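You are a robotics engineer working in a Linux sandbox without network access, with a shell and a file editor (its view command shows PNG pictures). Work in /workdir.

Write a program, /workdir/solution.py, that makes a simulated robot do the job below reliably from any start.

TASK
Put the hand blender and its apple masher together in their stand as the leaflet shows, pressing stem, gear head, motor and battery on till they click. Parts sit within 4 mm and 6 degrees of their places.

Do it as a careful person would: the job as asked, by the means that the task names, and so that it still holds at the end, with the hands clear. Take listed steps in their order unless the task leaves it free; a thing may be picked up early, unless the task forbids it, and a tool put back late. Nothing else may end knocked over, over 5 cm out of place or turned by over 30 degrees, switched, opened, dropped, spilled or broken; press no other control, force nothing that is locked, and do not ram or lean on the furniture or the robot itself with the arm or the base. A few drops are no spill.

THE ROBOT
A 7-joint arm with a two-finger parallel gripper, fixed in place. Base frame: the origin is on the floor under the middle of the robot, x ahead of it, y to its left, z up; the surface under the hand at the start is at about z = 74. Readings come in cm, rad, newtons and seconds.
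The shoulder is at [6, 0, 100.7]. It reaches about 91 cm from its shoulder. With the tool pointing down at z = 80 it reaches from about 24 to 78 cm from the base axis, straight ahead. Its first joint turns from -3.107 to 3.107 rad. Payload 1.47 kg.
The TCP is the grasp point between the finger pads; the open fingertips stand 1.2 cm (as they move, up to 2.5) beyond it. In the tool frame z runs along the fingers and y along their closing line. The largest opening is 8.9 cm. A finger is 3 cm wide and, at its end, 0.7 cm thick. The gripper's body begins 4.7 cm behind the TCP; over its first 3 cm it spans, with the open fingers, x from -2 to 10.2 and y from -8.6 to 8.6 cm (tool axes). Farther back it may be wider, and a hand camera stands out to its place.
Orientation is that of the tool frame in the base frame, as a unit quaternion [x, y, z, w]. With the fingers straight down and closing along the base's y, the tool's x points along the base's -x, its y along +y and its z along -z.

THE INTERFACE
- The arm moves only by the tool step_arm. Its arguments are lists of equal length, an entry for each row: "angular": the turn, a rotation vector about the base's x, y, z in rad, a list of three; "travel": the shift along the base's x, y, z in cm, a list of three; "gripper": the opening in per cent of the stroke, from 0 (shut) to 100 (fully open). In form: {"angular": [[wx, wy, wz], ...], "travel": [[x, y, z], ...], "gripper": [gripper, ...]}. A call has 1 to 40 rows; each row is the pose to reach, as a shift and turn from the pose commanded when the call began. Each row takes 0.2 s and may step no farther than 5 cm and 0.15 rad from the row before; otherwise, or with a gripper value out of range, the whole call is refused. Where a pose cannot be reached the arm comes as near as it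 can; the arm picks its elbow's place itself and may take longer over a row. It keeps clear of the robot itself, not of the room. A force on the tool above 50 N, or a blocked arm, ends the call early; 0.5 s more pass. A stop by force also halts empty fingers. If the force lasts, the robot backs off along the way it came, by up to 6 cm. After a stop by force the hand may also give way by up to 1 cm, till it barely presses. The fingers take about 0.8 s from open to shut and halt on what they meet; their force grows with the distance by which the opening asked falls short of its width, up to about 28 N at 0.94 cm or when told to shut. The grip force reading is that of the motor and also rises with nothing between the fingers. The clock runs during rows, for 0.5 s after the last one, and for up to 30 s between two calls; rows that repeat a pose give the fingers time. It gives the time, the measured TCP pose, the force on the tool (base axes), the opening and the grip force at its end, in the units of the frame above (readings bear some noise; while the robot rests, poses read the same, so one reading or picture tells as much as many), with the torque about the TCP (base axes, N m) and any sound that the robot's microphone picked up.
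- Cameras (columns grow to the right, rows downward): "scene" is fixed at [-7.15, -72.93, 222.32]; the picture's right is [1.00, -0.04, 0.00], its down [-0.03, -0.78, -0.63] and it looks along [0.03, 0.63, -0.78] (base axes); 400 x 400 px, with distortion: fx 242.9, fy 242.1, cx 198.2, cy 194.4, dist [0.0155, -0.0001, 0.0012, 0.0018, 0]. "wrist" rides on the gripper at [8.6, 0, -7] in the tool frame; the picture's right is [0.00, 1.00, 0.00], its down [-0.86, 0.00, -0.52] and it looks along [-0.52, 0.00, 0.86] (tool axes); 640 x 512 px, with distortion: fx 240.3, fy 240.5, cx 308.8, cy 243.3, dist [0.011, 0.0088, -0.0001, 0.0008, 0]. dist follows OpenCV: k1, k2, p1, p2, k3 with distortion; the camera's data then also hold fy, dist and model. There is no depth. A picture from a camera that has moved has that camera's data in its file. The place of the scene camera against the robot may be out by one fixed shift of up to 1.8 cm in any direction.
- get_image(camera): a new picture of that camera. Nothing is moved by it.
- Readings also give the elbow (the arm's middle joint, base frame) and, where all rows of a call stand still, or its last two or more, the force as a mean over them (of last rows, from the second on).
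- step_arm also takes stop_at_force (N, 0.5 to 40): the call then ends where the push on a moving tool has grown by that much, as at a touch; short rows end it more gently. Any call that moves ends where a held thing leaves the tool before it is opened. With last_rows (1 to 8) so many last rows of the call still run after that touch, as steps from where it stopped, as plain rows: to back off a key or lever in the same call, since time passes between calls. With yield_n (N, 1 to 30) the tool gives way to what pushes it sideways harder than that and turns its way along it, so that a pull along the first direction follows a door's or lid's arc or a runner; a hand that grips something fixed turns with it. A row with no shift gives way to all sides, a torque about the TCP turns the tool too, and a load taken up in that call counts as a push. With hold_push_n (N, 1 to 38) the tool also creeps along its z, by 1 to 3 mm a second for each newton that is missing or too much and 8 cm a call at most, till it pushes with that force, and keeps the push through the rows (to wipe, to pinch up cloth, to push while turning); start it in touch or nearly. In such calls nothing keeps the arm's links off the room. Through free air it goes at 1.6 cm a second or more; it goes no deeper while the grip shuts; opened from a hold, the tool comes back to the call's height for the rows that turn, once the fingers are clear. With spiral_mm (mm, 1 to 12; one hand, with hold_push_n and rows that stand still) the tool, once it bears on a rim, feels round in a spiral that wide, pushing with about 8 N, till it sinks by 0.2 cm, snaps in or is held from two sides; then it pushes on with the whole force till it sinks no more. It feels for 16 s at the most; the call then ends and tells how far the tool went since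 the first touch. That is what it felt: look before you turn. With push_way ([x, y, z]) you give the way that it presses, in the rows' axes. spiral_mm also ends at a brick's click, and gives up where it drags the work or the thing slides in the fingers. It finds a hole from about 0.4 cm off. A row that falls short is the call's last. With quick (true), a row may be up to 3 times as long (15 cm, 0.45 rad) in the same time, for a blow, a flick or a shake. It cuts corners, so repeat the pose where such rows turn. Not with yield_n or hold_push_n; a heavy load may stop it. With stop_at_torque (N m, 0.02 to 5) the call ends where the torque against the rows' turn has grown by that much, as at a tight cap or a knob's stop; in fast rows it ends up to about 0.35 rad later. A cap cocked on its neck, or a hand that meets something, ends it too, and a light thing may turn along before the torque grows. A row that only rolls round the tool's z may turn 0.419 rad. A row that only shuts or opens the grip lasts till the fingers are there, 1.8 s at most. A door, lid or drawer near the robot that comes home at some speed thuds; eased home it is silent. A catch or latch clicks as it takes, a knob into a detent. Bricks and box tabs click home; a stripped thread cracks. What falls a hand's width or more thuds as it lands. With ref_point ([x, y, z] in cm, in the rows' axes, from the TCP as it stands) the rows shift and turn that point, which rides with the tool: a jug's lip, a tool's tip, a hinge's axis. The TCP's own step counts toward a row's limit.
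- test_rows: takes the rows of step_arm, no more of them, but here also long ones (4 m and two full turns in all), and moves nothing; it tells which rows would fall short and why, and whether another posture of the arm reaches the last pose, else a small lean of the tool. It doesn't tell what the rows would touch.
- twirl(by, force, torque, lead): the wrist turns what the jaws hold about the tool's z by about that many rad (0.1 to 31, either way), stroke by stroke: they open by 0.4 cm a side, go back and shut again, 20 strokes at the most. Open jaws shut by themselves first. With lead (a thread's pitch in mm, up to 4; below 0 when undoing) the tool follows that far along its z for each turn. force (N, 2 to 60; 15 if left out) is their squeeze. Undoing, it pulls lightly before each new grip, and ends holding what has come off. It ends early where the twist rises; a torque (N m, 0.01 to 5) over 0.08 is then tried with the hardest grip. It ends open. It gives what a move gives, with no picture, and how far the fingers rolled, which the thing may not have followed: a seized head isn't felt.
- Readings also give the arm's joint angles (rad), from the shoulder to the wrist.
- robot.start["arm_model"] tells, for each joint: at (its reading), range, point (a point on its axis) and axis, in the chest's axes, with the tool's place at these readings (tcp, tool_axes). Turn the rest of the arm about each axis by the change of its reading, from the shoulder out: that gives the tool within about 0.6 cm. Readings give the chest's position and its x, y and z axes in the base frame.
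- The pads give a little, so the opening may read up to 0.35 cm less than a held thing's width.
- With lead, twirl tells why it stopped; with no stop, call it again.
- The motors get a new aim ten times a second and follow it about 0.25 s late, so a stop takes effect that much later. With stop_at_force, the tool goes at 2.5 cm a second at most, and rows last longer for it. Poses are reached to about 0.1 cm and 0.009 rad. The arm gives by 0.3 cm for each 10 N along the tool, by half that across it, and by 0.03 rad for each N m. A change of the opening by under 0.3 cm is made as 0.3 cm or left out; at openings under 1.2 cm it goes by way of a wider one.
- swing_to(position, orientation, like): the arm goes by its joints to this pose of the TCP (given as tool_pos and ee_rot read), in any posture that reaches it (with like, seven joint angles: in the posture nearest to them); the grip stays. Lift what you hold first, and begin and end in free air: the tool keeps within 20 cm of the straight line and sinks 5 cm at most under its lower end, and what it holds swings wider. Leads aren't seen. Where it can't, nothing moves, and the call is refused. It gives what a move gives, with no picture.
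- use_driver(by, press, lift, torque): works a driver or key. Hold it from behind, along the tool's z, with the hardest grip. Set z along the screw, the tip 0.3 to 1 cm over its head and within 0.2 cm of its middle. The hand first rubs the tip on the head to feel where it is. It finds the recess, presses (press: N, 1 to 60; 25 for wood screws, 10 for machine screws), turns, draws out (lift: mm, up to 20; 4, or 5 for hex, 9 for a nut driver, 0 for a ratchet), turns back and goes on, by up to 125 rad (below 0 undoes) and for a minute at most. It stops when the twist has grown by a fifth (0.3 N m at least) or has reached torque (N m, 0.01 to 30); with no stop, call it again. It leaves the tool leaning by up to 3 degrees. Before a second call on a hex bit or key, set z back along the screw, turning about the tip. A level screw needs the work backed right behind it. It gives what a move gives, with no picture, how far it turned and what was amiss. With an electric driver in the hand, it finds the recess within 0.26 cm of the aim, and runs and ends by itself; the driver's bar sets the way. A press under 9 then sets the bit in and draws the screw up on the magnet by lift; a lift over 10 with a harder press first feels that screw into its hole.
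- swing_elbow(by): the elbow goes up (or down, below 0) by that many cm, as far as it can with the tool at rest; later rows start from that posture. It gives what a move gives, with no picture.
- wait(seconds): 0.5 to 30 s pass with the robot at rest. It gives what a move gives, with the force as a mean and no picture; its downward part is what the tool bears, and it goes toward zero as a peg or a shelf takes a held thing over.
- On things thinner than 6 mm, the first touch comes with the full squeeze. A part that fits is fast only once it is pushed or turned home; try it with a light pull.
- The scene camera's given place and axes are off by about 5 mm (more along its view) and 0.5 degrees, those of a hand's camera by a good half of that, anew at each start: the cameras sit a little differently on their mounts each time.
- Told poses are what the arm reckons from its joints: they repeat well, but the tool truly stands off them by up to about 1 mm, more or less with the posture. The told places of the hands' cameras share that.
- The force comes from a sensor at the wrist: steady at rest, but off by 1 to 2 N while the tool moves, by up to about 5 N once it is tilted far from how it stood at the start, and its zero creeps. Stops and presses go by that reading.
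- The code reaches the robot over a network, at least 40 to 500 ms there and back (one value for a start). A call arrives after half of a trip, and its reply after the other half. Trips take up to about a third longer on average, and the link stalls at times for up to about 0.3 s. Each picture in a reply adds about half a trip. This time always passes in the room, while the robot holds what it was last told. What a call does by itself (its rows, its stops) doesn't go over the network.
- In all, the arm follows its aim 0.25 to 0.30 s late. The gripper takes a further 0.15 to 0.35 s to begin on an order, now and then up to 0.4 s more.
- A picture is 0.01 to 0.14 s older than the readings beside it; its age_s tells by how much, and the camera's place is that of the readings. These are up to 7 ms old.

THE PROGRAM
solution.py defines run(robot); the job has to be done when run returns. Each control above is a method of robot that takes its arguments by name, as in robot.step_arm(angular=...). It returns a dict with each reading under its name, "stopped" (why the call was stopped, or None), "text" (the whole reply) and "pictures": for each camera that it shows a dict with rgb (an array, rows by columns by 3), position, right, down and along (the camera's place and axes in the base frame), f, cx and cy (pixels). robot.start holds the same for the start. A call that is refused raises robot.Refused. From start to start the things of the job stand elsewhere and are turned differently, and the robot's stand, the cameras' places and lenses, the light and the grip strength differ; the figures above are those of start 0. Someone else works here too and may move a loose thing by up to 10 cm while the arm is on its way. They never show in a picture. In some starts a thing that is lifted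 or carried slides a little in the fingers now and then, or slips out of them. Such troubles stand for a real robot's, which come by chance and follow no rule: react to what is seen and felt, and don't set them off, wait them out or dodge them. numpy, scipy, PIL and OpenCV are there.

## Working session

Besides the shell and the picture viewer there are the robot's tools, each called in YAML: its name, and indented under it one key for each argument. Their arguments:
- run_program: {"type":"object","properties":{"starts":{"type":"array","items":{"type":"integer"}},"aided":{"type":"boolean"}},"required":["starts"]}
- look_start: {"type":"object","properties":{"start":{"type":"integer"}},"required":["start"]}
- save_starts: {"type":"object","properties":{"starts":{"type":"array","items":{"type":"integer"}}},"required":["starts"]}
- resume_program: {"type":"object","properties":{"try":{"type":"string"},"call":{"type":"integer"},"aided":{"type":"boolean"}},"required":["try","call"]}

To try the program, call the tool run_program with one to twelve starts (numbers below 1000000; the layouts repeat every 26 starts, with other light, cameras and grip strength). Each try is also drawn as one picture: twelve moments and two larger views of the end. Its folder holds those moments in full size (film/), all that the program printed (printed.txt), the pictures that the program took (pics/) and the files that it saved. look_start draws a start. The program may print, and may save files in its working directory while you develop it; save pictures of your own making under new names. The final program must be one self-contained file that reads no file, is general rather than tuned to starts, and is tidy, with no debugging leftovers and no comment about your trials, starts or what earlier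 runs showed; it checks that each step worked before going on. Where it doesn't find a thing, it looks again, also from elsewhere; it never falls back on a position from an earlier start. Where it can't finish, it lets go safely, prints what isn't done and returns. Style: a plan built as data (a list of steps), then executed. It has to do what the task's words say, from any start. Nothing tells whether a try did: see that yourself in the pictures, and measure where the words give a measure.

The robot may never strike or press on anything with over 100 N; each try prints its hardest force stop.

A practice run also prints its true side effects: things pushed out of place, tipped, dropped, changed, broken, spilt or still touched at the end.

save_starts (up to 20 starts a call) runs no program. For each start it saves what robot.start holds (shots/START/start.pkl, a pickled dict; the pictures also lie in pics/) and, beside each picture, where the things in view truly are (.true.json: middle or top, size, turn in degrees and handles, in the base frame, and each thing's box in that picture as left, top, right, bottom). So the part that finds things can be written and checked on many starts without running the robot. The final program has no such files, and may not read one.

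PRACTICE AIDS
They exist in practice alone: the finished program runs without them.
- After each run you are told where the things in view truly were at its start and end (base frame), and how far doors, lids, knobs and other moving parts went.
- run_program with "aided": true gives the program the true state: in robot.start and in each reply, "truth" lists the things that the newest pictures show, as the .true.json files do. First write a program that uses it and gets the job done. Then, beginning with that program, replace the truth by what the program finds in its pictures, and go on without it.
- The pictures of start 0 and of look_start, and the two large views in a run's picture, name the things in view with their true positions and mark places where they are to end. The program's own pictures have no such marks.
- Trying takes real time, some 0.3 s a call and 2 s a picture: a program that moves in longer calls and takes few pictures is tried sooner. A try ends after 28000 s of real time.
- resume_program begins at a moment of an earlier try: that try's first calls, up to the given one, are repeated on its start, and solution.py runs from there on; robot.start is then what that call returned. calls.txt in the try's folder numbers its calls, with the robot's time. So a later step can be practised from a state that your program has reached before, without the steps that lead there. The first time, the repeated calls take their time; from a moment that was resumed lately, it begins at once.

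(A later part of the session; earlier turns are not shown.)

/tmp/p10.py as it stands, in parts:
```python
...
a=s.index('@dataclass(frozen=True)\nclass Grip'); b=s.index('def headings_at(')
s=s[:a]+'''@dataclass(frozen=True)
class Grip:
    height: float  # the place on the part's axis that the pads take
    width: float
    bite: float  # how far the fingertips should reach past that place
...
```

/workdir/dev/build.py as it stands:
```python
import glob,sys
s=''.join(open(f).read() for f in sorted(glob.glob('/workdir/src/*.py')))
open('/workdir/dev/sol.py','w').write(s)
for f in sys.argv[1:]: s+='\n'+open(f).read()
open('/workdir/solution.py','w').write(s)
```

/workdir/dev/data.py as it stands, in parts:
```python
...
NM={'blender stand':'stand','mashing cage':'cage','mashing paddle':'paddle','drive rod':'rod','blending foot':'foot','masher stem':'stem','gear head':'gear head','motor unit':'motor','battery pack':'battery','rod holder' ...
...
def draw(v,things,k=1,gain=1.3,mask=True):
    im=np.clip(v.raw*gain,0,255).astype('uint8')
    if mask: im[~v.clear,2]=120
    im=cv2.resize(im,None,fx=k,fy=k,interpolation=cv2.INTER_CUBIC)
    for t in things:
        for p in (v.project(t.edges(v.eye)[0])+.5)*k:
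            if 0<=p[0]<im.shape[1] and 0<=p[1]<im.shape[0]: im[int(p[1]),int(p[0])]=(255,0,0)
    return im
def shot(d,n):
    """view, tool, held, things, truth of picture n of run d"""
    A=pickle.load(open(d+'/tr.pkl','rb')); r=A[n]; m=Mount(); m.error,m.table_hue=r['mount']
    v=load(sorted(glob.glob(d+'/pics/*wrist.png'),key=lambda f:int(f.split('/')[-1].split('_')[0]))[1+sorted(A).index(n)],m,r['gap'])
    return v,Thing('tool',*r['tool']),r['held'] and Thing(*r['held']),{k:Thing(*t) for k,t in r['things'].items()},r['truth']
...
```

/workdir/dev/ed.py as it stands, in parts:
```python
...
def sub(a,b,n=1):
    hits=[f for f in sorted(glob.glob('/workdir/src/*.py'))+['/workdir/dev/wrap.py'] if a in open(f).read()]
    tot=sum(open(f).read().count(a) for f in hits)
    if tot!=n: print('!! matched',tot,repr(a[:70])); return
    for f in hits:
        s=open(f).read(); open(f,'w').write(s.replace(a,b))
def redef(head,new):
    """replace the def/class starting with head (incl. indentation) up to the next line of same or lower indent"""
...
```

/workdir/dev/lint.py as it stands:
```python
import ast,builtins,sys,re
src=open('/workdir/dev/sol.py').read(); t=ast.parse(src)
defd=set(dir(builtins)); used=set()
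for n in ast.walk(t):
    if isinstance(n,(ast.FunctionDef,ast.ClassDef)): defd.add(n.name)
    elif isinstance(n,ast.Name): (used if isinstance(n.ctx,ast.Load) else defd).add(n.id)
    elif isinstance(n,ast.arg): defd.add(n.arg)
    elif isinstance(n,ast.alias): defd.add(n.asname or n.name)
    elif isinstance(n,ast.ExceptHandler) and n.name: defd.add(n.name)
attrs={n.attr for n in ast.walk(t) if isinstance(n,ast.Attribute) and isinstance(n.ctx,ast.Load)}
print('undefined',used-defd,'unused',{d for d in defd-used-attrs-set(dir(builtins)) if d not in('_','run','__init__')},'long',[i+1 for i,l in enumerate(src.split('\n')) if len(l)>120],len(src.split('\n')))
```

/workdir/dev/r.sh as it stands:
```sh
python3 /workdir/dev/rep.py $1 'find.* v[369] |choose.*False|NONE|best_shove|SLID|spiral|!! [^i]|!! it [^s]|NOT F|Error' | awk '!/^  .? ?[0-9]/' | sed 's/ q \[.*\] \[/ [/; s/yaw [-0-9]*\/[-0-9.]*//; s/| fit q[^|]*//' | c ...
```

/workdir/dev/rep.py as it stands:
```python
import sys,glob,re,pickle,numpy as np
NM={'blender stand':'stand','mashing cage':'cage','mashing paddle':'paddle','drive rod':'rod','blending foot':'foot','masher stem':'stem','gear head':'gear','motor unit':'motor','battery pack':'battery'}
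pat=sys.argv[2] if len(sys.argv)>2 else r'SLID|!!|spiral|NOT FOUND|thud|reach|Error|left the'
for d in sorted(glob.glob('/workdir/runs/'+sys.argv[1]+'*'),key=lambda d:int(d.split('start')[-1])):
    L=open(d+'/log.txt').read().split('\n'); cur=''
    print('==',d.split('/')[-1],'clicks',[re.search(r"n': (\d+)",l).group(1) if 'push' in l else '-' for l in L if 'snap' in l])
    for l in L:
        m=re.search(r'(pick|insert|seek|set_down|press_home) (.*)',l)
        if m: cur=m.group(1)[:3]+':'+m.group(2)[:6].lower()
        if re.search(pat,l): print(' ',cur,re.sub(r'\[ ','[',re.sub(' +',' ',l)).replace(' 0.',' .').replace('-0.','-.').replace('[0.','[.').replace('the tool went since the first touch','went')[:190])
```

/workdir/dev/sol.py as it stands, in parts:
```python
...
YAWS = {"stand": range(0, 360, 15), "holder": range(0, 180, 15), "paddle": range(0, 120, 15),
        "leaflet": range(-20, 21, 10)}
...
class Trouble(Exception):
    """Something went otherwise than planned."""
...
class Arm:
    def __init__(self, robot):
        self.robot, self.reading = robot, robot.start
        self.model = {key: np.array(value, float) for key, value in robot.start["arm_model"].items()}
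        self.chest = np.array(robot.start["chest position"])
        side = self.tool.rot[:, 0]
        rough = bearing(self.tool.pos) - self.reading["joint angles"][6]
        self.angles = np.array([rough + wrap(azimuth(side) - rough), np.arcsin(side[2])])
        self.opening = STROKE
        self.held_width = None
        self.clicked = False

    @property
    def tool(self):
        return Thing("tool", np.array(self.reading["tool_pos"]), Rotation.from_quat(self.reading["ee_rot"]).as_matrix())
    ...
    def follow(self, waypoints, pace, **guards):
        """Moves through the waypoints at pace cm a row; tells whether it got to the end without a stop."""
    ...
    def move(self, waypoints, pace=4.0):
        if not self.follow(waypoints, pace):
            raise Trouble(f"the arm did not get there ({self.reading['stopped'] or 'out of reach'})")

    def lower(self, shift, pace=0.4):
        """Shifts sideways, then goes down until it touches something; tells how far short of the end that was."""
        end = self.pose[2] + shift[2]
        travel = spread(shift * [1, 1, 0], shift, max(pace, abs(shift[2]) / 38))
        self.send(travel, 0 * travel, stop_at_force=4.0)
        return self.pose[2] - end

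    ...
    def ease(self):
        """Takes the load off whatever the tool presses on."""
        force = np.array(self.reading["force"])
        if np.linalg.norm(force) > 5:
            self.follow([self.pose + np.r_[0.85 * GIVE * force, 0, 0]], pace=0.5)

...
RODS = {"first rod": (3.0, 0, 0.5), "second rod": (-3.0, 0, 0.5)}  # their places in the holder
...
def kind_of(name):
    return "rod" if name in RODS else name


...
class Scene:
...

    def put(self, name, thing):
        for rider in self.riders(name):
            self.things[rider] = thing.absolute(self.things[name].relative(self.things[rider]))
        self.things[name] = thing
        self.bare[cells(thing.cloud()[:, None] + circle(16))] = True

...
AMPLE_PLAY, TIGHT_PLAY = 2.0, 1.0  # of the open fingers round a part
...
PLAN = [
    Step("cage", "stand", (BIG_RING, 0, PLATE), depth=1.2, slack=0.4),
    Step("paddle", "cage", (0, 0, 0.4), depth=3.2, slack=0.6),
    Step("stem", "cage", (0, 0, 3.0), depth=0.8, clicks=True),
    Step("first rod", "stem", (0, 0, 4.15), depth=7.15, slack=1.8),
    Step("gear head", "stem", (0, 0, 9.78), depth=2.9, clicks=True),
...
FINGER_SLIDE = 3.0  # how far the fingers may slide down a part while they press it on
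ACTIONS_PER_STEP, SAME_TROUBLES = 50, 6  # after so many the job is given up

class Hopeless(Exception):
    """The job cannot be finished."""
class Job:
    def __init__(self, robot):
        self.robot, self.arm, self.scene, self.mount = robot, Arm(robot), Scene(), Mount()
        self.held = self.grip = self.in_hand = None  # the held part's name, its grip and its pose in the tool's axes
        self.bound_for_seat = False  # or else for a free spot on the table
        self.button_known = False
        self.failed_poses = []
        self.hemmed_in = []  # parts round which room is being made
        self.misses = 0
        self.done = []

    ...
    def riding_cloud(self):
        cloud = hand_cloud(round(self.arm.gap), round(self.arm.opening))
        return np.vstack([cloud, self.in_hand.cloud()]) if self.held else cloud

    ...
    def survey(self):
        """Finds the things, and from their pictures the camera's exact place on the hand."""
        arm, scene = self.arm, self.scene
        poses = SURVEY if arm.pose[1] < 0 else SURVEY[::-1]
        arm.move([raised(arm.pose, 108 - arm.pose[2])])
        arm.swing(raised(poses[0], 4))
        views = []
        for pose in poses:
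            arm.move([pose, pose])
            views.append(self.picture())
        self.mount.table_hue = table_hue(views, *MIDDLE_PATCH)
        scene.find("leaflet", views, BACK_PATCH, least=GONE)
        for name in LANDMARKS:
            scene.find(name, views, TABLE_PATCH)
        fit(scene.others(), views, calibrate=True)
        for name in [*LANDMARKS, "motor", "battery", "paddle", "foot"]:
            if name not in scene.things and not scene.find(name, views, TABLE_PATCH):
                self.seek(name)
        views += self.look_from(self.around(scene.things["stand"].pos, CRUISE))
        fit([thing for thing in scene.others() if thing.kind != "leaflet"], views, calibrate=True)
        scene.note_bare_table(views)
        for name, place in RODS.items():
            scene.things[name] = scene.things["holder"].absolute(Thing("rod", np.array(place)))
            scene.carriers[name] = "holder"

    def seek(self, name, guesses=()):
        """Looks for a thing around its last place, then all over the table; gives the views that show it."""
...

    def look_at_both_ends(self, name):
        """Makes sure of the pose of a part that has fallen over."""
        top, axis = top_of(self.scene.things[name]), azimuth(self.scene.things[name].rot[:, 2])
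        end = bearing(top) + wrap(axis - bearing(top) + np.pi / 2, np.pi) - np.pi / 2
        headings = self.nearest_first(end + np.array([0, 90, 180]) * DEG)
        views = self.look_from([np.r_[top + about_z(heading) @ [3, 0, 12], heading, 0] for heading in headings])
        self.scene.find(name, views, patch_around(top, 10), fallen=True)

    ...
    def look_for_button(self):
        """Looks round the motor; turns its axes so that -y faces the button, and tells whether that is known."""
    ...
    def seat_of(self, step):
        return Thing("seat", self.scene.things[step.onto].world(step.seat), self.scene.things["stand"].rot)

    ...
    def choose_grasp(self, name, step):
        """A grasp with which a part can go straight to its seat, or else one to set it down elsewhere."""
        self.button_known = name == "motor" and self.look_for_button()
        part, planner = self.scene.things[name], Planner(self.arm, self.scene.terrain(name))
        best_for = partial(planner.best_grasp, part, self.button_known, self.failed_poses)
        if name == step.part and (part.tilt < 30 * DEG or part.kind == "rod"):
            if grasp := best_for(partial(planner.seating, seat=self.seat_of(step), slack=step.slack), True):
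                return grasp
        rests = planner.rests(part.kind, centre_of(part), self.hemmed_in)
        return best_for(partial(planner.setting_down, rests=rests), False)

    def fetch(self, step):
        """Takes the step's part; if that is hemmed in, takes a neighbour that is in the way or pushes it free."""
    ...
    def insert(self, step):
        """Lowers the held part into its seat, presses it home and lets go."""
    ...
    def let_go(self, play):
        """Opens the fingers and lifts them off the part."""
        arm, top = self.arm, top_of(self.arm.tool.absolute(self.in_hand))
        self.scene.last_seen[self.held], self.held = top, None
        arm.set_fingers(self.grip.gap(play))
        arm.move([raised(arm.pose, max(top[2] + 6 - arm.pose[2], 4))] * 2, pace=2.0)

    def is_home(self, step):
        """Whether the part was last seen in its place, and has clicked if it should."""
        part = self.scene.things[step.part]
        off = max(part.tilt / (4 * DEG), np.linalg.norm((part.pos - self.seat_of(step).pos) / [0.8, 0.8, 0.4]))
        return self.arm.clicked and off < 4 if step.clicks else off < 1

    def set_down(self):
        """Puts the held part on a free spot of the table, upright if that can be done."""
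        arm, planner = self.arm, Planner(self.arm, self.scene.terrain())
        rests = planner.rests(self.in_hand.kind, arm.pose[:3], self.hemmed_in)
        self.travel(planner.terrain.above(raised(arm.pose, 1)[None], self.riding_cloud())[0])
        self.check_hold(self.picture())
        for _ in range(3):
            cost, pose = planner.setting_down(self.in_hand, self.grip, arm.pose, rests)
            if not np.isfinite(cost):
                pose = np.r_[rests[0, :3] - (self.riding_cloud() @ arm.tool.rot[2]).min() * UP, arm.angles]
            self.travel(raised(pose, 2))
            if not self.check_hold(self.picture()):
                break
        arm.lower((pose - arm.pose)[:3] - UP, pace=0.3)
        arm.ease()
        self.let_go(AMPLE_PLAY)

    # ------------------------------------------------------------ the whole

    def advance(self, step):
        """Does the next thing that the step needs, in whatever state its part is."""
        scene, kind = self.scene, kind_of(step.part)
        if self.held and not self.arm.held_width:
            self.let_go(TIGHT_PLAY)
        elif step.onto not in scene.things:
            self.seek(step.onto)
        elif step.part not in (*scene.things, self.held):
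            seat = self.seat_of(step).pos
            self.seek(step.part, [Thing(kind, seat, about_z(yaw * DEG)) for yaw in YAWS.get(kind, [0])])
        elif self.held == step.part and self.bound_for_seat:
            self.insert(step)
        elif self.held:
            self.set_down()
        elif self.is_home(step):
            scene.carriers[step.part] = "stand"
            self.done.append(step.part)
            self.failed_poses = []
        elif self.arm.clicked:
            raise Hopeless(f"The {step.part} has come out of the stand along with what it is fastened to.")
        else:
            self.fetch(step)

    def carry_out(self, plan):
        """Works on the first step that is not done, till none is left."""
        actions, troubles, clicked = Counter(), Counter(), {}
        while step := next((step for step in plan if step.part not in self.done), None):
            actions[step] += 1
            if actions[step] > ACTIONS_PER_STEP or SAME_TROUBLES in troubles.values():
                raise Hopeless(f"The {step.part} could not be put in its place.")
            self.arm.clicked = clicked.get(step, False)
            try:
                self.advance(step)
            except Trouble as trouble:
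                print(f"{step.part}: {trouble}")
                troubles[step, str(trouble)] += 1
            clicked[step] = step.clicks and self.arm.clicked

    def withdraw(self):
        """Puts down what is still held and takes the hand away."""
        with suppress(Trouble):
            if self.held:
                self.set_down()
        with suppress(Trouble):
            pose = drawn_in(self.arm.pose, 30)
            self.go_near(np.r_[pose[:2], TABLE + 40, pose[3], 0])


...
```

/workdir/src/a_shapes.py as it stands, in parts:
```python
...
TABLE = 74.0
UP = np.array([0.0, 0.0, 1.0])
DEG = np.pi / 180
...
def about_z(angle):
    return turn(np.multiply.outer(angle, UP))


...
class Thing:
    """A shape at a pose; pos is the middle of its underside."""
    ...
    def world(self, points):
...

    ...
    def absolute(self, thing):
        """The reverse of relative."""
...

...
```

```bash
cd /workdir && cat dev/ed.py && cat dev/wrap.py | cut -c1-260 && sh dev/r.sh 021_start21 | head -50; sh dev/r.sh 021_start22 | head -30
```

```text
import glob
def sub(a,b,n=1):
    hits=[f for f in sorted(glob.glob('/workdir/src/*.py'))+['/workdir/dev/wrap.py'] if a in open(f).read()]
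    tot=sum(open(f).read().count(a) for f in hits)
    if tot!=n: print('!! matched',tot,repr(a[:70])); return
    for f in hits:
        s=open(f).read(); open(f,'w').write(s.replace(a,b))
def redef(head,new):
    """replace the def/class starting with head (incl. indentation) up to the next line of same or lower indent"""
    for f in sorted(glob.glob('/workdir/src/*.py')):
        L=open(f).read().split('\n')
        for i,l in enumerate(L):
            if l.startswith(head):
                ind=len(head)-len(head.lstrip()); j=i+1
                while j<len(L) and (not L[j].strip() or len(L[j])-len(L[j].lstrip())>ind): j+=1
                while not L[j-1].strip(): j-=1
                if not new.strip():
                    while j<len(L)-1 and not L[j].strip(): j+=1
                L[i:j]=new.strip('\n').split('\n') if new.strip() else []
                open(f,'w').write('\n'.join(L)); return
    print('!! no',head)
# ---- dev logging wrapper (never part of the final file)
import time as _time, traceback as _tb, pickle as _pk
np.set_printoptions(precision=2, suppress=True, linewidth=200)
_NM={'blender stand':'stand','mashing cage':'cage','mashing paddle':'paddle','drive rod':'rod','blending foot':'foot','masher stem':'stem','gear head':'gear head','motor unit':'motor','battery pack':'battery','rod holder':'holder'}
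class _D: truth=[]; n=0; clock=0; f=None; job=None; tr={}; depth=0; hook=None
def _log(*a):
    _D.f.write(f'{_D.n:3d} {_D.clock:6.1f} '+' '*_D.depth+' '.join(str(x) for x in a)+'\n'); _D.f.flush()
class _Robot:
    def __init__(s,r): s._r=r; s.start=r.start; s.Refused=r.Refused
    def __getattr__(s,k):
        def call(**kw):
            o=(_D.hook and _D.hook(s._r,k,kw)) or getattr(s._r,k)(**kw); _D.n+=1; _D.clock=o.get('clock',_D.clock)
            if k=='get_image':
                _D.truth=o.get('truth',[]); j=_D.job
                _D.tr[_D.n]=dict(truth=_D.truth,gap=j.arm.gap,tool=(j.arm.tool.pos,j.arm.tool.rot),mount=(j.mount.error,j.mount.table_hue),held=j.held and (j.in_hand.kind,j.in_hand.pos,j.in_hand.rot),things={n:(t.kind,t.pos,t.rot) for n,t in j.scene.things.ite
            g={a:b for a,b in kw.items() if a in('stop_at_force','hold_push_n','spiral_mm')}
            ex={a:b for a,b in o.items() if a in('heard','the tool went since the first touch') or 'reach' in a}
            if g or ex or o.get('stopped') or k=='swing_to': _log('.',k[:5],g,o.get('tool_pos'),'F',o.get('force'),'gap',o.get('finger_gap'),(o.get('stopped') or '')[11:60],ex or '')
            o.pop('truth',None)
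            return o
        return call
def _err(t):
    c=[x for x in _D.truth if _NM.get(x['name'])==t.kind]
    if not c: return ''
    def base(x):
        if x['tilt']>12: return np.array(x['centre'])-t.rot@middle_of(t.kind)
        return np.r_[np.array(x['centre'][:2])-(t.kind=='paddle')*.79*np.array([np.cos(x['yaw']*DEG),np.sin(x['yaw']*DEG)])-(t.rot@middle_of(t.kind))[:2]*(t.kind not in('stand','paddle')),x['foot_top_z'][0]]
    x=min(c,key=lambda x:np.linalg.norm(base(x)-t.pos))
    return f"err {t.pos-base(x)} tilt {t.tilt/DEG:.1f}/{x['tilt']}"+(f" yaw {azimuth(t.rot[:,0])/DEG:.0f}/{x['yaw']}" if t.kind in('motor','paddle','stand') else '')
def _wrap(cls,name,after=None,before=None):
    f=getattr(cls,name)
    def g(*a,**k):
        if before: _log(name,before(*a,**k))
        t=_time.process_time(); _D.depth+=1
        try: o=f(*a,**k)
        except Trouble as e:
            if before: _log('!!',e)
            raise
        finally: _D.depth-=1
        if after:
            m=after(o,*a,**k)
            if m: _log(name,m,f'[{_time.process_time()-t:.1f}s]' if _time.process_time()-t>.5 else '')
        return o
    setattr(cls,name,g)
_rev=Scene.review
def _review(s,*a,**k):
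    _D.quiet=True
    try: _rev(s,*a,**k)
    finally: _D.quiet=False
Scene.review=_review; _D.quiet=False
_wrap(Scene,'refit',lambda o,s,n,t,v: None if _D.mute or _D.quiet and o[0]>LIKELY else f'{n} v{len(v)} q {o[0]:.2f} {o[1].pos} d {o[1].pos-t.pos} {_err(o[1])}')
_cf=Scene.confirm
def _confirm(s,n,v,*a):
    was=s.things[n]; _D.mute=True
    try: o=_cf(s,n,v,*a)
    finally: _D.mute=False
    t=s.things[n]; _log('refit',f'{n} v{len(v)} q {quality(t,v,s.others(n)):.2f} {t.pos} d {t.pos-was.pos} {_err(t)}','' if o else 'UNSURE'); return o
Scene.confirm=_confirm; _D.mute=False
_wrap(Scene,'find',lambda o,s,n,v,*a,**k: f'{n} v{len(v)} '+(f'q {quality(s.things[n],v,s.others(n)):.2f} {s.things[n].pos} ax {s.things[n].rot[:,2]} {_err(s.things[n])}' if o else 'NOT FOUND'))
def _ch(o,j,view):
    V=[view.relative_to(j.arm.tool)]; t=replace(j.in_hand)
    for reach in (3, 3, 3, 2, 2, 2): fit([t],V,doubt=(0.02, 0.02, 0.04, 2e-3, 0.004, 0.02), reaches=[reach], pivot=np.zeros(3))
    ang=lambda t: np.arctan2(t.rot[0,2],-t.rot[2,2])/DEG
    return f"{'SLID' if o else ''} q {quality(j.in_hand,V):.2f} {j.in_hand.pos} {ang(j.in_hand):.1f} | fit q {quality(t,V):.2f} d {t.pos-j.in_hand.pos} {ang(t):.1f} | {_err(j.arm.tool.absolute(j.in_hand))}"
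_wrap(Job,'check_hold',_ch)
_wrap(Job,'choose_grasp',lambda o,j,n,st: n+' NONE' if not o else f'{o.pose/[1,1,1,DEG,DEG]} h {o.grip.height} o {o.opening:.1f} seat {o.for_seat} q {np.array(j.arm.reading["joint angles"])}')
_wrap(Job,'line_up',lambda o,j,st: f'{j.arm.pose/[1,1,1,DEG,DEG]} rel {o:.1f} q {np.array(j.arm.reading["joint angles"])}')
_wrap(Job,'look_for_button',lambda o,j: f'{o} {_err(j.scene.things["motor"])}')
_wrap(Job,'survey',lambda o,j: f'{j.mount.error*[1,1,1,100,100,100]}')
_wrap(Arm,'set_fingers',lambda o,a,g: f'{g:.1f} -> {a.gap} F {a.reading["force"]}' if g==0 else None)
_wrap(Job,'insert',before=lambda j,st: st.part.upper()); _wrap(Job,'pick',before=lambda j,n,g: n.upper()); _wrap(Job,'shove',before=lambda j,n: n)
_wrap(Planner,'best_shove',lambda o,*a: 'none' if o is None else f'{o[0]/[1,1,1,DEG,DEG]} by {(o[-1]-o[0])[:2]}')
_wrap(Job,'seek',before=lambda j,n,g=0: n); _wrap(Job,'set_down',before=lambda j: j.held)
_init=Job.__init__
def _i(s,r): _init(s,r); _D.job=s
Job.__init__=_i
_run=run
def run(robot):
    _D.f=open('log.txt','w')
    try: _run(_Robot(robot))
    except Exception: _log(_tb.format_exc()); print(_tb.format_exc()[-600:])
    _pk.dump(_D.tr,open('tr.pkl','wb')); _log('END cpu',_time.process_time()); print('calls',_D.n,'t',_D.clock)
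== 021_start21 clicks ['28', '18']
  see:first   81 179.4 find first rod v3 q .69 [56.28 -9.21 74.42] ax [.19 -.98 .1 ] err [1.1 .29 -.85] tilt 84.3/90 [4.4s]
  see:first   87 197.6 find first rod v3 q .51 [56.13 -9.11 74.71] ax [.2 -.97 .12] err [1.01 .41 -.47] tilt 83.0/90 [4.1s]
  see:first   87 197.6 choose_grasp first rod NONE [1.1s]
  see:first   87 197.6 best_shove none [1.0s]
  see:first   87 197.6 !! the hand cannot get at it
  see:first   93 215.7 find first rod v3 q .65 [57.43 -16.38 75.48] ax [-.41 .89 .19] err [-.33 1.16 .6 ] tilt 79.0/90 [3.4s]
  see:first   99 232.3 find first rod v3 q .66 [57.48 -16.36 75.81] ax [-.41 .9 .12] err [-.27 1.23 .65] tilt 82.9/90 [3.8s]
  see:first   99 232.3 choose_grasp first rod NONE [1.0s]
  see:first   99 232.3 best_shove [58.07 -10.42 79.1 -5.75 -30. ] by [-.4 -3.98] [6.6s]
  see:first  116 288.8 choose_grasp first rod NONE [1.0s]
  see:first  116 288.8 best_shove none 
  see:first  116 288.8 !! the hand cannot get at it
  see:first  128 321.7 choose_grasp first rod NONE [.9s]
  see:first  128 321.7 best_shove [58.02 -11.19 78.02 -51.11 . ] by [-.75 -6.96] [6.4s]
  see:first  145 378.0 best_shove none 
  see:first  145 378.0 !! the hand cannot get at it
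  see:first  157 411.8 best_shove none 
  see:first  157 411.8 !! the hand cannot get at it
  see:first  181 474.4 best_shove [58.1 -11.15 78.44 -95.56 -30. ] by [-.68 -6.97] [8.9s]
  see:first  200 537.0 best_shove [59.3 -11.09 77.57 -6.09 -30. ] by [-.74 -6.96] [4.6s]
  see:first  217 588.3 best_shove [59.25 -15.49 78.28 54.34 -12. ] by [-4.08 -5.69] [6.9s]
  see:first  236 649.8 choose_grasp [64.3 -14.87 77.88 97.69 . ] h 3.0 o 5.8 seat False [2.1s]
  see:gear h 279 743.9 find gear head v3 q .75 [62.07 -19.44 78.5 ] ax [.02 -.01 -1. ] err [.01 .05 -.22] tilt 179.0/180 [3.1s]
  see:gear h 285 761.9 find gear head v3 q .75 [62.07 -19.44 78.61] ax [.02 -. -1. ] err [.04 .05 -.11] tilt 178.6/180 [3.0s]
  see:gear h 285 761.9 choose_grasp [61.96 -20.13 77.47 77.88 70. ] h 1.4 o 6.3 seat False [8.9s]
  set:gear h 293 788.8 check_hold SLID q .29 [1.9 .04 .09] -110.0 | err [-.01 .08 -.07] tilt 179.7/179 [.6s]
  see:gear h 304 812.4 find gear head v3 q .63 [52.12 -28.88 76.02] ax [-.58 -.81 .02] err [.04 -. -.12] tilt 88.8/90 [2.3s]
  see:gear h 310 826.6 find gear head v3 q .64 [49.35 -32.59 76.22] ax [.61 .8 -.01] err [.5 .67 -.02] tilt 90.7/90 [2.8s]
  see:gear h 310 826.6 choose_grasp [51.44 -29.84 76.88 52.7 -20. ] h 3.2 o 6.3 seat False [5.5s]
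  see:gear h 329 870.9 find gear head v3 q .79 [49.75 -31.74 79.2 ] ax [. -.01 -1. ] err [.07 .04 -.13] tilt 179.4/180 [2.6s]
  see:gear h 335 886.8 find gear head v3 q .77 [49.77 -31.73 79.23] ax [.01 -.02 -1. ] err [.11 .01 -.1 ] tilt 178.5/180 [2.9s]
  see:gear h 337 895.9 choose_grasp [50.38 -31.46 77.16 31.07 -30. ] h 3.2 o 6.3 seat False [9.3s]
  see:gear h 356 942.1 find gear head v3 q .70 [49. -34.86 76.14] ax [.51 .86 . ] err [.08 .18 -.06] tilt 90.0/90 [2.5s]
  see:gear h 362 956.5 find gear head v3 q .72 [49.03 -34.88 76.19] ax [.5 .86 -.01] err [.1 .17 -.04] tilt 90.6/90 [3.1s]
  see:gear h 362 956.5 choose_grasp [50.7 -32. 76.9 59.87 -10. ] h 3.2 o 6.3 seat False [5.8s]
  see:gear h 381 1000.7 find gear head v3 q .74 [49.18 -32.44 74. ] ax [. . 1.] err [.08 .06 . ] tilt .0/0 [3.1s]
  pic:gear h 387 1016.0 !! the fingers touched something on their way down
  see:gear h 393 1028.2 find gear head v3 q .71 [49.15 -32.42 74. ] ax [. . 1.] err [.05 .08 . ] tilt .0/0 [3.1s]
  pic:gear h 399 1042.3 !! the fingers touched something on their way down
  see:gear h 405 1054.2 find gear head v3 q .72 [49.16 -32.43 74. ] ax [. . 1.] err [.06 .07 . ] tilt .0/0 [3.2s]
  pic:gear h 411 1070.6 !! the fingers touched something on their way down
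  see:gear h 417 1084.8 find gear head v3 q .73 [49.16 -32.43 74. ] ax [. . 1.] err [.06 .07 . ] tilt .0/0 [3.0s]
== 021_start22 clicks ['28']
  see:first   83 180.1 find first rod v3 q .78 [35.84 7.37 74.34] ax [.97 .26 .04] err [.1 -.02 -.11] tilt 88.0/87 [4.5s]
  see:first   89 200.6 find first rod v3 q .69 [35.99 6.91 74.09] ax [.94 .32 .08] err [.15 -.22 -.18] tilt 85.6/87 [4.1s]
  see:first   89 200.6 choose_grasp first rod NONE [1.0s]
  see:first   89 200.6 best_shove none [5.2s]
  see:first   89 200.6 !! the hand cannot get at it
  see:first   95 225.0 find first rod v3 NOT FOUND [3.2s]
  see:first  107 248.7 find first rod v9 q .69 [35.87 7.35 74.11] ax [.96 .26 .09] err [7.7 21.17 -.39] tilt 85.1/0 [15.6s]
  see:first  113 279.2 choose_grasp first rod NONE [.9s]
  see:first  113 279.2 best_shove none 
  see:first  113 279.2 !! the hand cannot get at it
  see:first  137 351.9 choose_grasp first rod NONE [.9s]
  see:first  137 351.9 best_shove none [4.9s]
  see:first  137 351.9 !! the hand cannot get at it
  see:first  161 426.7 choose_grasp first rod NONE [.9s]
  see:first  161 426.7 best_shove none 
  see:first  161 426.7 !! the hand cannot get at it
```

```bash
cd /workdir && awk '$1>=381 && $1<=425' runs/021_start21/log.txt | cut -c1-190; cat dev/show.py | head -40
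```

```text
381 1000.7   refit gear head v3 q 0.74 [ 49.18 -32.44  74.  ] d [0. 0. 0.] err [0.08 0.06 0.  ] tilt 0.0/0 
381 1000.7   refit gear head v3 q 0.75 [ 49.17 -32.44  74.  ] d [-0.  0.  0.] err [0.07 0.06 0.  ] tilt 0.0/0 
381 1000.7   refit gear head v3 q 0.74 [ 49.18 -32.44  74.  ] d [-0.  0.  0.] err [0.08 0.06 0.  ] tilt 0.0/0 
381 1000.7   refit gear head v3 q 0.00 [52.51 -5.06 88.17] d [0. 0. 0.] err [ 3.41 27.44 14.17] tilt 0.0/0 
381 1000.7  find gear head v3 q 0.74 [ 49.18 -32.44  74.  ] ax [0. 0. 1.] err [0.08 0.06 0.  ] tilt 0.0/0 [3.1s]
381 1000.7 choose_grasp [  49.18  -32.44   77.95 -119.92    0.  ] h 3.2 o 6.3 seat True q [-0.98  0.32  0.48  1.71 -0.28  1.21  2.12] [1.3s]
381 1000.7 pick GEAR HEAD
383 1008.2  refit gear head v1 q 0.55 [ 49.18 -32.44  74.  ] d [0. 0. 0.] err [0.08 0.06 0.  ] tilt 0.0/0 UNSURE
383 1008.2   refit gear head v1 q 0.55 [ 49.19 -32.46  74.  ] d [ 0.01 -0.02  0.  ] err [0.09 0.04 0.  ] tilt 0.0/0 
383 1008.2  find gear head v1 q 0.55 [ 49.19 -32.46  73.98] ax [ 0. -0.  1.] err [ 0.09  0.04 -0.02] tilt 0.0/0 
385 1011.5  refit gear head v1 q 0.54 [ 49.2  -32.46  73.98] d [0.02 0.   0.  ] err [ 0.1   0.04 -0.02] tilt 0.0/0 
385 1011.5  refit gear head v2 q 0.57 [ 49.19 -32.46  73.98] d [0. 0. 0.] err [ 0.09  0.04 -0.02] tilt 0.0/0 UNSURE
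385 1011.5   refit gear head v2 q 0.57 [ 49.19 -32.46  73.98] d [ 0.01 -0.    0.  ] err [ 0.09  0.03 -0.02] tilt 0.0/0 
385 1011.5  find gear head v2 q 0.57 [ 49.2  -32.46  73.98] ax [-0. -0.  1.] err [ 0.1   0.04 -0.02] tilt 0.0/0 
386 1014.6  . step_ {'stop_at_force': 4.0} [49.21, -32.45, 80.44] F [0.2, 0.4, 1.4] gap 6.36 row 8: the force on the tool changed by as much a 
387 1016.0  !! the fingers touched something on their way down
387 1016.0 seek gear head
393 1028.2   refit gear head v3 q 0.71 [ 49.15 -32.42  74.  ] d [0.01 0.   0.  ] err [0.05 0.08 0.  ] tilt 0.0/0 
393 1028.2   refit gear head v3 q 0.71 [ 49.15 -32.43  74.  ] d [0.01 0.   0.  ] err [0.05 0.07 0.  ] tilt 0.0/0 
393 1028.2   refit gear head v3 q 0.71 [ 49.15 -32.42  74.  ] d [0.01 0.   0.  ] err [0.05 0.08 0.  ] tilt 0.0/0 
393 1028.2   refit gear head v3 q 0.00 [52.51 -5.06 88.17] d [0. 0. 0.] err [ 3.41 27.44 14.17] tilt 0.0/0 
393 1028.2  find gear head v3 q 0.71 [ 49.15 -32.42  74.  ] ax [0. 0. 1.] err [0.05 0.08 0.  ] tilt 0.0/0 [3.1s]
393 1028.2 choose_grasp [ 49.15 -32.42  77.95  60.07   0.  ] h 3.2 o 5.3 seat True q [-1.45  0.43  0.9   1.71 -0.21  1.21 -1.78] [1.0s]
393 1028.2 pick GEAR HEAD
395 1035.4  refit gear head v1 q 0.55 [ 49.15 -32.42  74.  ] d [0. 0. 0.] err [0.05 0.08 0.  ] tilt 0.0/0 UNSURE
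395 1035.4   refit gear head v1 q 0.53 [ 49.19 -32.41  74.  ] d [0.05 0.01 0.  ] err [0.09 0.09 0.  ] tilt 0.0/0 
395 1035.4  find gear head v1 q 0.54 [ 49.19 -32.41  74.02] ax [-0.  0.  1.] err [0.09 0.09 0.02] tilt 0.0/0 
397 1038.7  refit gear head v1 q 0.70 [ 49.2  -32.45  74.02] d [ 0.01 -0.04  0.  ] err [0.1  0.05 0.02] tilt 0.0/0 
397 1038.7  refit gear head v2 q 0.64 [ 49.2  -32.43  74.02] d [ 0.01 -0.02  0.  ] err [0.1  0.07 0.02] tilt 0.0/0 
398 1041.1  . step_ {'stop_at_force': 4.0} [49.14, -32.47, 80.64] F [0.2, -0.4, 1.0] gap 5.36 row 8: the force on the tool changed by as much a 
399 1042.3  !! the fingers touched something on their way down
399 1042.3 seek gear head
405 1054.2   refit gear head v3 q 0.72 [ 49.17 -32.43  74.  ] d [ 0.01 -0.    0.  ] err [0.07 0.07 0.  ] tilt 0.0/0 
405 1054.2   refit gear head v3 q 0.72 [ 49.17 -32.43  74.  ] d [ 0.01 -0.    0.  ] err [0.07 0.07 0.  ] tilt 0.0/0 
405 1054.2   refit gear head v3 q 0.72 [ 49.17 -32.43  74.  ] d [0.01 0.   0.  ] err [0.07 0.07 0.  ] tilt 0.0/0 
405 1054.2   refit gear head v3 q 0.00 [52.51 -5.06 88.17] d [0. 0. 0.] err [ 3.41 27.44 14.17] tilt 0.0/0 
405 1054.2  find gear head v3 q 0.72 [ 49.16 -32.43  74.  ] ax [0. 0. 1.] err [0.06 0.07 0.  ] tilt 0.0/0 [3.2s]
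405 1054.2 choose_grasp [ 49.16 -32.43  77.95 -44.92   0.  ] h 3.2 o 6.3 seat True q [-0.98  0.31  0.44  1.72 -0.28  1.21  2.12] [0.9s]
405 1054.2 pick GEAR HEAD
407 1063.7  refit gear head v1 q 0.56 [ 49.16 -32.43  74.  ] d [0. 0. 0.] err [0.06 0.07 0.  ] tilt 0.0/0 UNSURE
407 1063.7   refit gear head v1 q 0.56 [ 49.18 -32.44  74.  ] d [ 0.02 -0.01  0.  ] err [0.08 0.06 0.  ] tilt 0.0/0 
407 1063.7  find gear head v1 q 0.57 [ 49.19 -32.44  74.04] ax [-0. -0.  1.] err [0.09 0.06 0.04] tilt 0.0/0 
409 1067.0  refit gear head v1 q 0.59 [ 49.21 -32.47  74.04] d [ 0.03 -0.03 -0.  ] err [0.11 0.03 0.04] tilt 0.0/0 
409 1067.0  refit gear head v2 q 0.60 [ 49.2  -32.45  74.04] d [ 0.01 -0.01 -0.  ] err [0.1  0.05 0.04] tilt 0.0/0 
410 1069.4  . step_ {'stop_at_force': 4.0} [49.18, -32.35, 80.72] F [-0.3, 0.5, 1.8] gap 6.36 row 7: the force on the tool changed by as much a 
411 1070.6  !! the fingers touched something on their way down
411 1070.6 seek gear head
417 1084.8   refit gear head v3 q 0.73 [ 49.17 -32.43  74.  ] d [0. 0. 0.] err [0.07 0.07 0.  ] tilt 0.0/0 
417 1084.8   refit gear head v3 q 0.73 [ 49.17 -32.43  74.  ] d [0. 0. 0.] err [0.07 0.07 0.  ] tilt 0.0/0 
417 1084.8   refit gear head v3 q 0.73 [ 49.17 -32.43  74.  ] d [0. 0. 0.] err [0.07 0.07 0.  ] tilt 0.0/0 
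417 1084.8   refit gear head v3 q 0.00 [52.51 -5.06 88.17] d [0. 0. 0.] err [ 3.41 27.44 14.17] tilt 0.0/0 
417 1084.8  find gear head v3 q 0.73 [ 49.16 -32.43  74.  ] ax [0. 0. 1.] err [0.06 0.07 0.  ] tilt 0.0/0 [3.0s]
417 1084.8 choose_grasp [ 49.16 -32.43  77.95  15.08   0.  ] h 3.2 o 5.3 seat True q [-1.21  0.34  0.6   1.72 -0.07  1.18 -1.88] [1.1s]
417 1084.8 pick GEAR HEAD
419 1093.0  refit gear head v1 q 0.53 [ 49.16 -32.43  74.  ] d [0. 0. 0.] err [0.06 0.07 0.  ] tilt 0.0/0 UNSURE
419 1093.0   refit gear head v1 q 0.54 [ 49.21 -32.42  74.  ] d [0.05 0.02 0.  ] err [0.11 0.08 0.  ] tilt 0.0/0 
419 1093.0  find gear head v1 q 0.54 [ 49.21 -32.42  74.  ] ax [ 0. -0.  1.] err [0.11 0.08 0.  ] tilt 0.0/0 
421 1096.4  refit gear head v1 q 0.72 [ 49.22 -32.46  74.  ] d [ 0.01 -0.04  0.  ] err [0.12 0.04 0.  ] tilt 0.0/0 
421 1096.4  refit gear head v2 q 0.67 [ 49.22 -32.44  74.  ] d [ 0.   -0.02  0.  ] err [0.12 0.06 0.  ] tilt 0.0/0 
422 1099.6  . step_ {'stop_at_force': 4.0} [49.21, -32.4, 77.89] F [0.1, -0.2, 1.0] gap 5.36  
423 1101.7  set_fingers 0.0 -> 4.4 F [0.0, -0.1, 0.9] 
423 1101.7 insert GEAR HEAD
425 1106.1   check_hold  q 0.58 [-0.01  0.    3.89] 0.1 | fit q 0.61 d [-0.04  0.02  0.01] 0.1 | err [0.01 0.07 0.01] tilt 0.1/0 
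425 1106.1   refit stem v1 q 0.89 [52.57 -5.05 78.39] d [ 0.05  0.02 -0.  ] err [ 0.07  0.05 -0.01] tilt 0.0/0 
exec(open('/workdir/dev/data.py').read())
# show.py run:name[:n] ... : the pictures of the last (or given) seek, with the found pose
ims=[]
for a in sys.argv[1:]:
    d,name,*n=a.split(':'); d='runs/'+d; A=pickle.load(open(d+'/tr.pkl','rb')); K=sorted(A)
    n=int(n[0]) if n else [int(l.split()[0]) for l in open(d+'/log.txt') if 'find '+name+' v3' in l][-1]
    S=[shot(d,k) for k in K[K.index(n)-2:K.index(n)+1]]; V=[s[0] for s in S]
    sc=Scene(); sc.things=S[-1][3]; sc.things.pop(name,None)
    ok=sc.find(name,V,patch_around(S[-1][1].pos,20),True); t=sc.things[name]; print(ok,t.pos,t.rot[:,2],quality(t,V,sc.others(name)))
    ims.append(np.hstack([crop(v,[t],2,(170,200),gain=1.3) for v in V]))
Image.fromarray(np.vstack(ims)).save('/tmp/a.png')
```

```bash
cd /workdir && ls runs/021_start21/pics | tail -12; python3 - <<'E'
from PIL import Image
import glob
fs=[glob.glob(f'runs/021_start21/pics/*{n}_wrist.*g') for n in (385,397)]
print(fs)
E
cat dev/data.py | cut -c1-200
```

```text
467_wrist.json
467_wrist.png
469_wrist.json
469_wrist.png
471_wrist.json
471_wrist.png
475_wrist.json
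475_wrist.png
477_wrist.json
477_wrist.png
483_wrist.json
483_wrist.png
[['runs/021_start21/pics/385_wrist.png'], []]
import sys,glob,json,time,pickle
exec(''.join(open(f).read() for f in sorted(glob.glob('/workdir/src/*.py'))))
from PIL import Image
np.set_printoptions(precision=3,suppress=True,linewidth=180)
NM={'blender stand':'stand','mashing cage':'cage','mashing paddle':'paddle','drive rod':'rod','blending foot':'foot','masher stem':'stem','gear head':'gear head','motor unit':'motor','battery pack':'b
def load(f,mount,gap=8.88):
    j=json.load(open(f[:-4]+'.json')); j['rgb']=np.array(Image.open(f).convert('RGB')); v=View(j,gap,mount); v.f=f; v.raw=j['rgb']; return v
def tr_things(T):
    out=[]
    for t in T:
        if t['name'] not in NM: continue
        k=NM[t['name']]; R=about_z(t['yaw']*DEG); p=np.array([*t['centre'][:2],t['foot_top_z'][0]])
        if k=='paddle': p=p-R@[.79,0,0]
        if k=='leaflet': R=about_z((t['yaw']+90)*DEG); p=p-R@[9.65,0,-.2]
        if any(o.kind==k and np.linalg.norm(o.pos-p)<1 for o in out): continue
        out.append(Thing(k,p,R))
    return out
def dataset(d):
    m=Mount(); V=[load(f,m) for f in sorted(glob.glob(d+'/pics/*wrist.png'))[1:]]
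    return V,tr_things(json.load(open(d+'/truth.json')))
def draw(v,things,k=1,gain=1.3,mask=True):
    im=np.clip(v.raw*gain,0,255).astype('uint8')
    if mask: im[~v.clear,2]=120
    im=cv2.resize(im,None,fx=k,fy=k,interpolation=cv2.INTER_CUBIC)
    for t in things:
        for p in (v.project(t.edges(v.eye)[0])+.5)*k:
            if 0<=p[0]<im.shape[1] and 0<=p[1]<im.shape[0]: im[int(p[1]),int(p[0])]=(255,0,0)
    return im
def shot(d,n):
    """view, tool, held, things, truth of picture n of run d"""
    A=pickle.load(open(d+'/tr.pkl','rb')); r=A[n]; m=Mount(); m.error,m.table_hue=r['mount']
    v=load(sorted(glob.glob(d+'/pics/*wrist.png'),key=lambda f:int(f.split('/')[-1].split('_')[0]))[1+sorted(A).index(n)],m,r['gap'])
    return v,Thing('tool',*r['tool']),r['held'] and Thing(*r['held']),{k:Thing(*t) for k,t in r['things'].items()},r['truth']
def crop(v,things,k=3,size=(130,170),centre=None,gain=1.6):
    c=(v.project(centre if centre is not None else centre_of(things[0]))).astype(int)
    im=np.pad(draw(v,things,k,gain),((200*k,200*k),(200*k,200*k),(0,0))); c=c+200
    return im[(c[1]-size[1]//2)*k:(c[1]+size[1]//2)*k,(c[0]-size[0]//2)*k:(c[0]+size[0]//2)*k]
```

```bash
cd /workdir && python3 - <<'E'
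exec(open('dev/data.py').read())
ims=[]
for n in (383,385,397,409):
    v,tool,h,things,tr=shot('runs/021_start21',n)
    ims.append(draw(v,list(things.values())))
print({k:t.pos for k,t in things.items()}); print([(t['name'],t['centre']) for t in tr if t['name'] in NM])
Image.fromarray(np.vstack([np.hstack(ims[:2]),np.hstack(ims[2:])])).save('/tmp/a.png')
E
```

```text
{'leaflet': array([ 71.922, -13.943,  73.979]), 'stand': array([ 51.872, -10.232,  73.99 ]), 'holder': array([ 38.659, -13.953,  74.022]), 'motor': array([52.068, 17.885, 74.011]), 'foot': array([60.983, 13.005, 73.974]), 'second rod': array([ 37.158, -16.55 ,  74.521]), 'cage': array([52.526, -5.024, 75.391]), 'paddle': array([52.46 , -4.991, 75.79 ]), 'stem': array([52.513, -5.063, 78.389]), 'first rod': array([52.474, -5.132, 82.539]), 'gear head': array([ 49.185, -32.436,  74.042])}
[('blender stand', [51.8, -10.3, 75.9]), ('mashing cage', [52.5, -5.1, 77.2]), ('mashing paddle', [53.2, -4.8, 77.5]), ('blending foot', [61.0, 13.0, 81.0]), ('drive rod', [37.1, -16.7, 78.7]), ('masher stem', [52.5, -5.1, 84.1]), ('gear head', [49.1, -32.5, 76.6]), ('motor unit', [52.1, 17.8, 80.0]), ('battery pack', [44.5, -33.9, 76.3]), ('rod holder', [38.7, -14.1, 75.6]), ('leaflet', [81.3, -14.2, 87.3])]
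```

View /tmp/a.png

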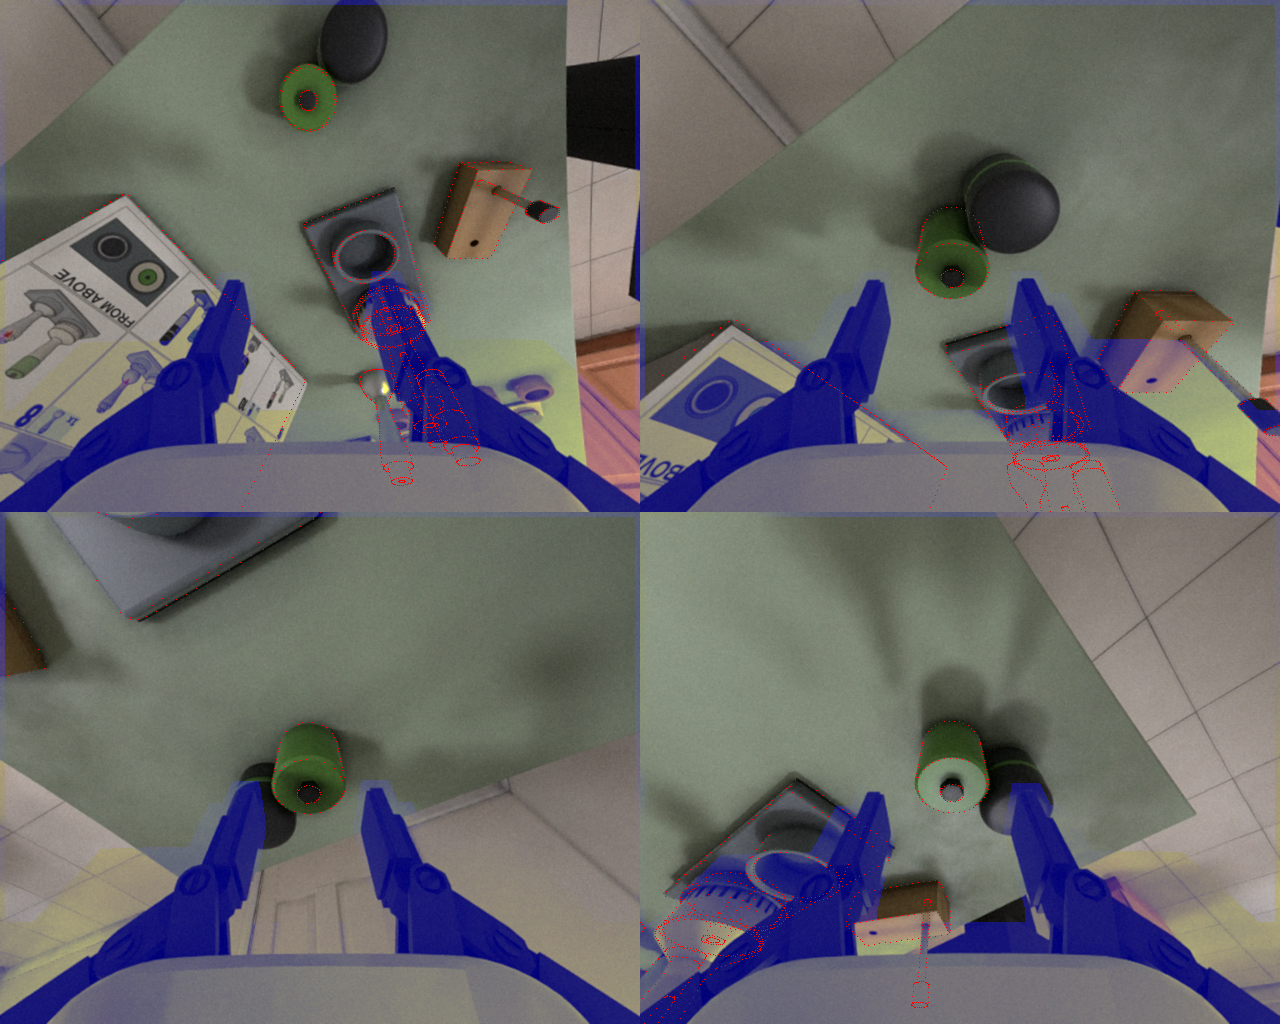

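```bash
cd /workdir && python3 - <<'E'
exec(open('dev/ed.py').read())
redef('    def advance(self, step):','''
    def advance(self, step):
        """Does the next thing that the step needs, in whatever state the parts are."""
        scene = self.scene
        missing = [other for other in PLAN if other.part not in (*scene.things, self.held)]
        if self.held and not self.arm.held_width:
            self.let_go(TIGHT_PLAY)
        elif missing:
            self.seek(missing[0].part, self.hiding_places(missing[0]))
        elif self.held == step.part and self.bound_for_seat:
            self.insert(step)
        elif self.held:
            self.set_down()
        elif self.is_home(step):
            scene.carriers[step.part] = "stand"
            self.done.append(step.part)
            self.failed_poses = []
        elif self.arm.clicked:
            raise Hopeless(f"The {step.part} has come out of the stand along with what it is fastened to.")
        else:
            self.fetch(step)
''')
sub('''    def look_at_both_ends(self, name):''','''    def hiding_places(self, step):
        """Poses off the table that the step's part may have: in its seat, or back in the holder."""
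        kind = kind_of(step.part)
        yaws = YAWS.get(kind, [0]) if step.onto in ("stand", *self.done) else []
        places = [Thing(kind, self.seat_of(step).pos, about_z(yaw * DEG)) for yaw in yaws]
        return places + ([self.scene.in_holder(step.part)] if step.part in RODS else [])

    def look_at_both_ends(self, name):''')
sub('''        for name, place in RODS.items():
            scene.things[name] = scene.things["holder"].absolute(Thing("rod", np.array(place)))
            scene.carriers[name] = "holder"
''','''        for name in RODS:
            scene.things[name], scene.carriers[name] = scene.in_holder(name), "holder"
''')
sub('''    def put(self, name, thing):''','''    def in_holder(self, name):
        return self.things["holder"].absolute(Thing("rod", np.array(RODS[name])))

    def put(self, name, thing):''')
sub('''        arm.lower((pose - arm.pose)[:3] - UP, pace=0.3)
        arm.ease()
        self.let_go(AMPLE_PLAY)
''','''        self.set_down_here()

    def set_down_here(self):
        """Lowers the held part until something bears it, and lets go."""
        self.arm.lower((TABLE - 1 - self.arm.tool.world(self.riding_cloud())[:, 2].min()) * UP, pace=0.3)
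        self.arm.ease()
        self.let_go(AMPLE_PLAY)
''')
sub('''        with suppress(Trouble):
            if self.held:
                self.set_down()
        with suppress(Trouble):
''','''        for put_down in (self.set_down, self.set_down_here):
            with suppress(Trouble):
                if self.arm.held_width:
                    put_down()
        with suppress(Trouble):
''')
sub('''        if not self.follow(waypoints, pace):
            raise Trouble(f"the arm did not get there ({self.reading['stopped'] or 'out of reach'})")
''','''        if self.follow(waypoints, pace):
            return
        if not self.reading["stopped"]:
            raise Trouble("the arm does not reach there")
        self.bumps += 1
        raise Trouble("the arm has met something on its way")
''')
sub('''        self.clicked = False

    @property''','''        self.clicked = False
        self.bumps = 0

    @property''')
sub('''ACTIONS_PER_STEP, SAME_TROUBLES = 50, 6  # after''','''ACTIONS_PER_STEP, SAME_TROUBLES, BUMPS = 50, 6, 2  # after''')
sub('''SAME_TROUBLES in troubles.values():''','''SAME_TROUBLES in troubles.values() or self.arm.bumps >= BUMPS:''')
E
python3 dev/build.py dev/wrap.py && python3 dev/lint.py; grep -n "def world" -A3 src/a_shapes.py
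```

```text
undefined set() unused set() long [] 1784
215:    def world(self, points):
216-        return np.asarray(points) @ self.rot.T + self.pos
217-
218-    def local(self, points):
```

```bash
cd /workdir && python3 - <<'E'
exec(open('dev/ed.py').read())
sub('''        missing = [other for other in PLAN if other.part not in (*scene.things, self.held)]''',
'''        missing = [name for name in (step.onto, self.handled, step.part) if name not in (*scene.things, self.held)]''')
sub('''self.seek(missing[0].part, self.hiding_places(missing[0]))''','''self.seek(missing[0], self.hiding_places(missing[0]))''')
redef('    def hiding_places(self, step):','''
    def hiding_places(self, name):
        """Poses off the table that a part may have: in its seat, or back in the holder."""
        kind = kind_of(name)
        seats = [self.seat_of(step).pos for step in PLAN if step.part == name and step.onto in ("stand", *self.done)]
        places = [Thing(kind, seat, about_z(yaw * DEG)) for seat in seats for yaw in YAWS.get(kind, [0])]
        return places + ([self.scene.in_holder(name)] if name in RODS else [])
''')
sub('''        self.button_known = name == "motor" and self.look_for_button()
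''','''        self.handled = name
        self.button_known = name == "motor" and self.look_for_button()
''')
sub('''        self.bound_for_seat = False  # or else''','''        self.handled = PLAN[0].part  # the part that the hand last went for
        self.bound_for_seat = False  # or else''')
E
python3 dev/build.py dev/wrap.py && python3 dev/lint.py
```

```text
undefined set() unused set() long [] 1786
```

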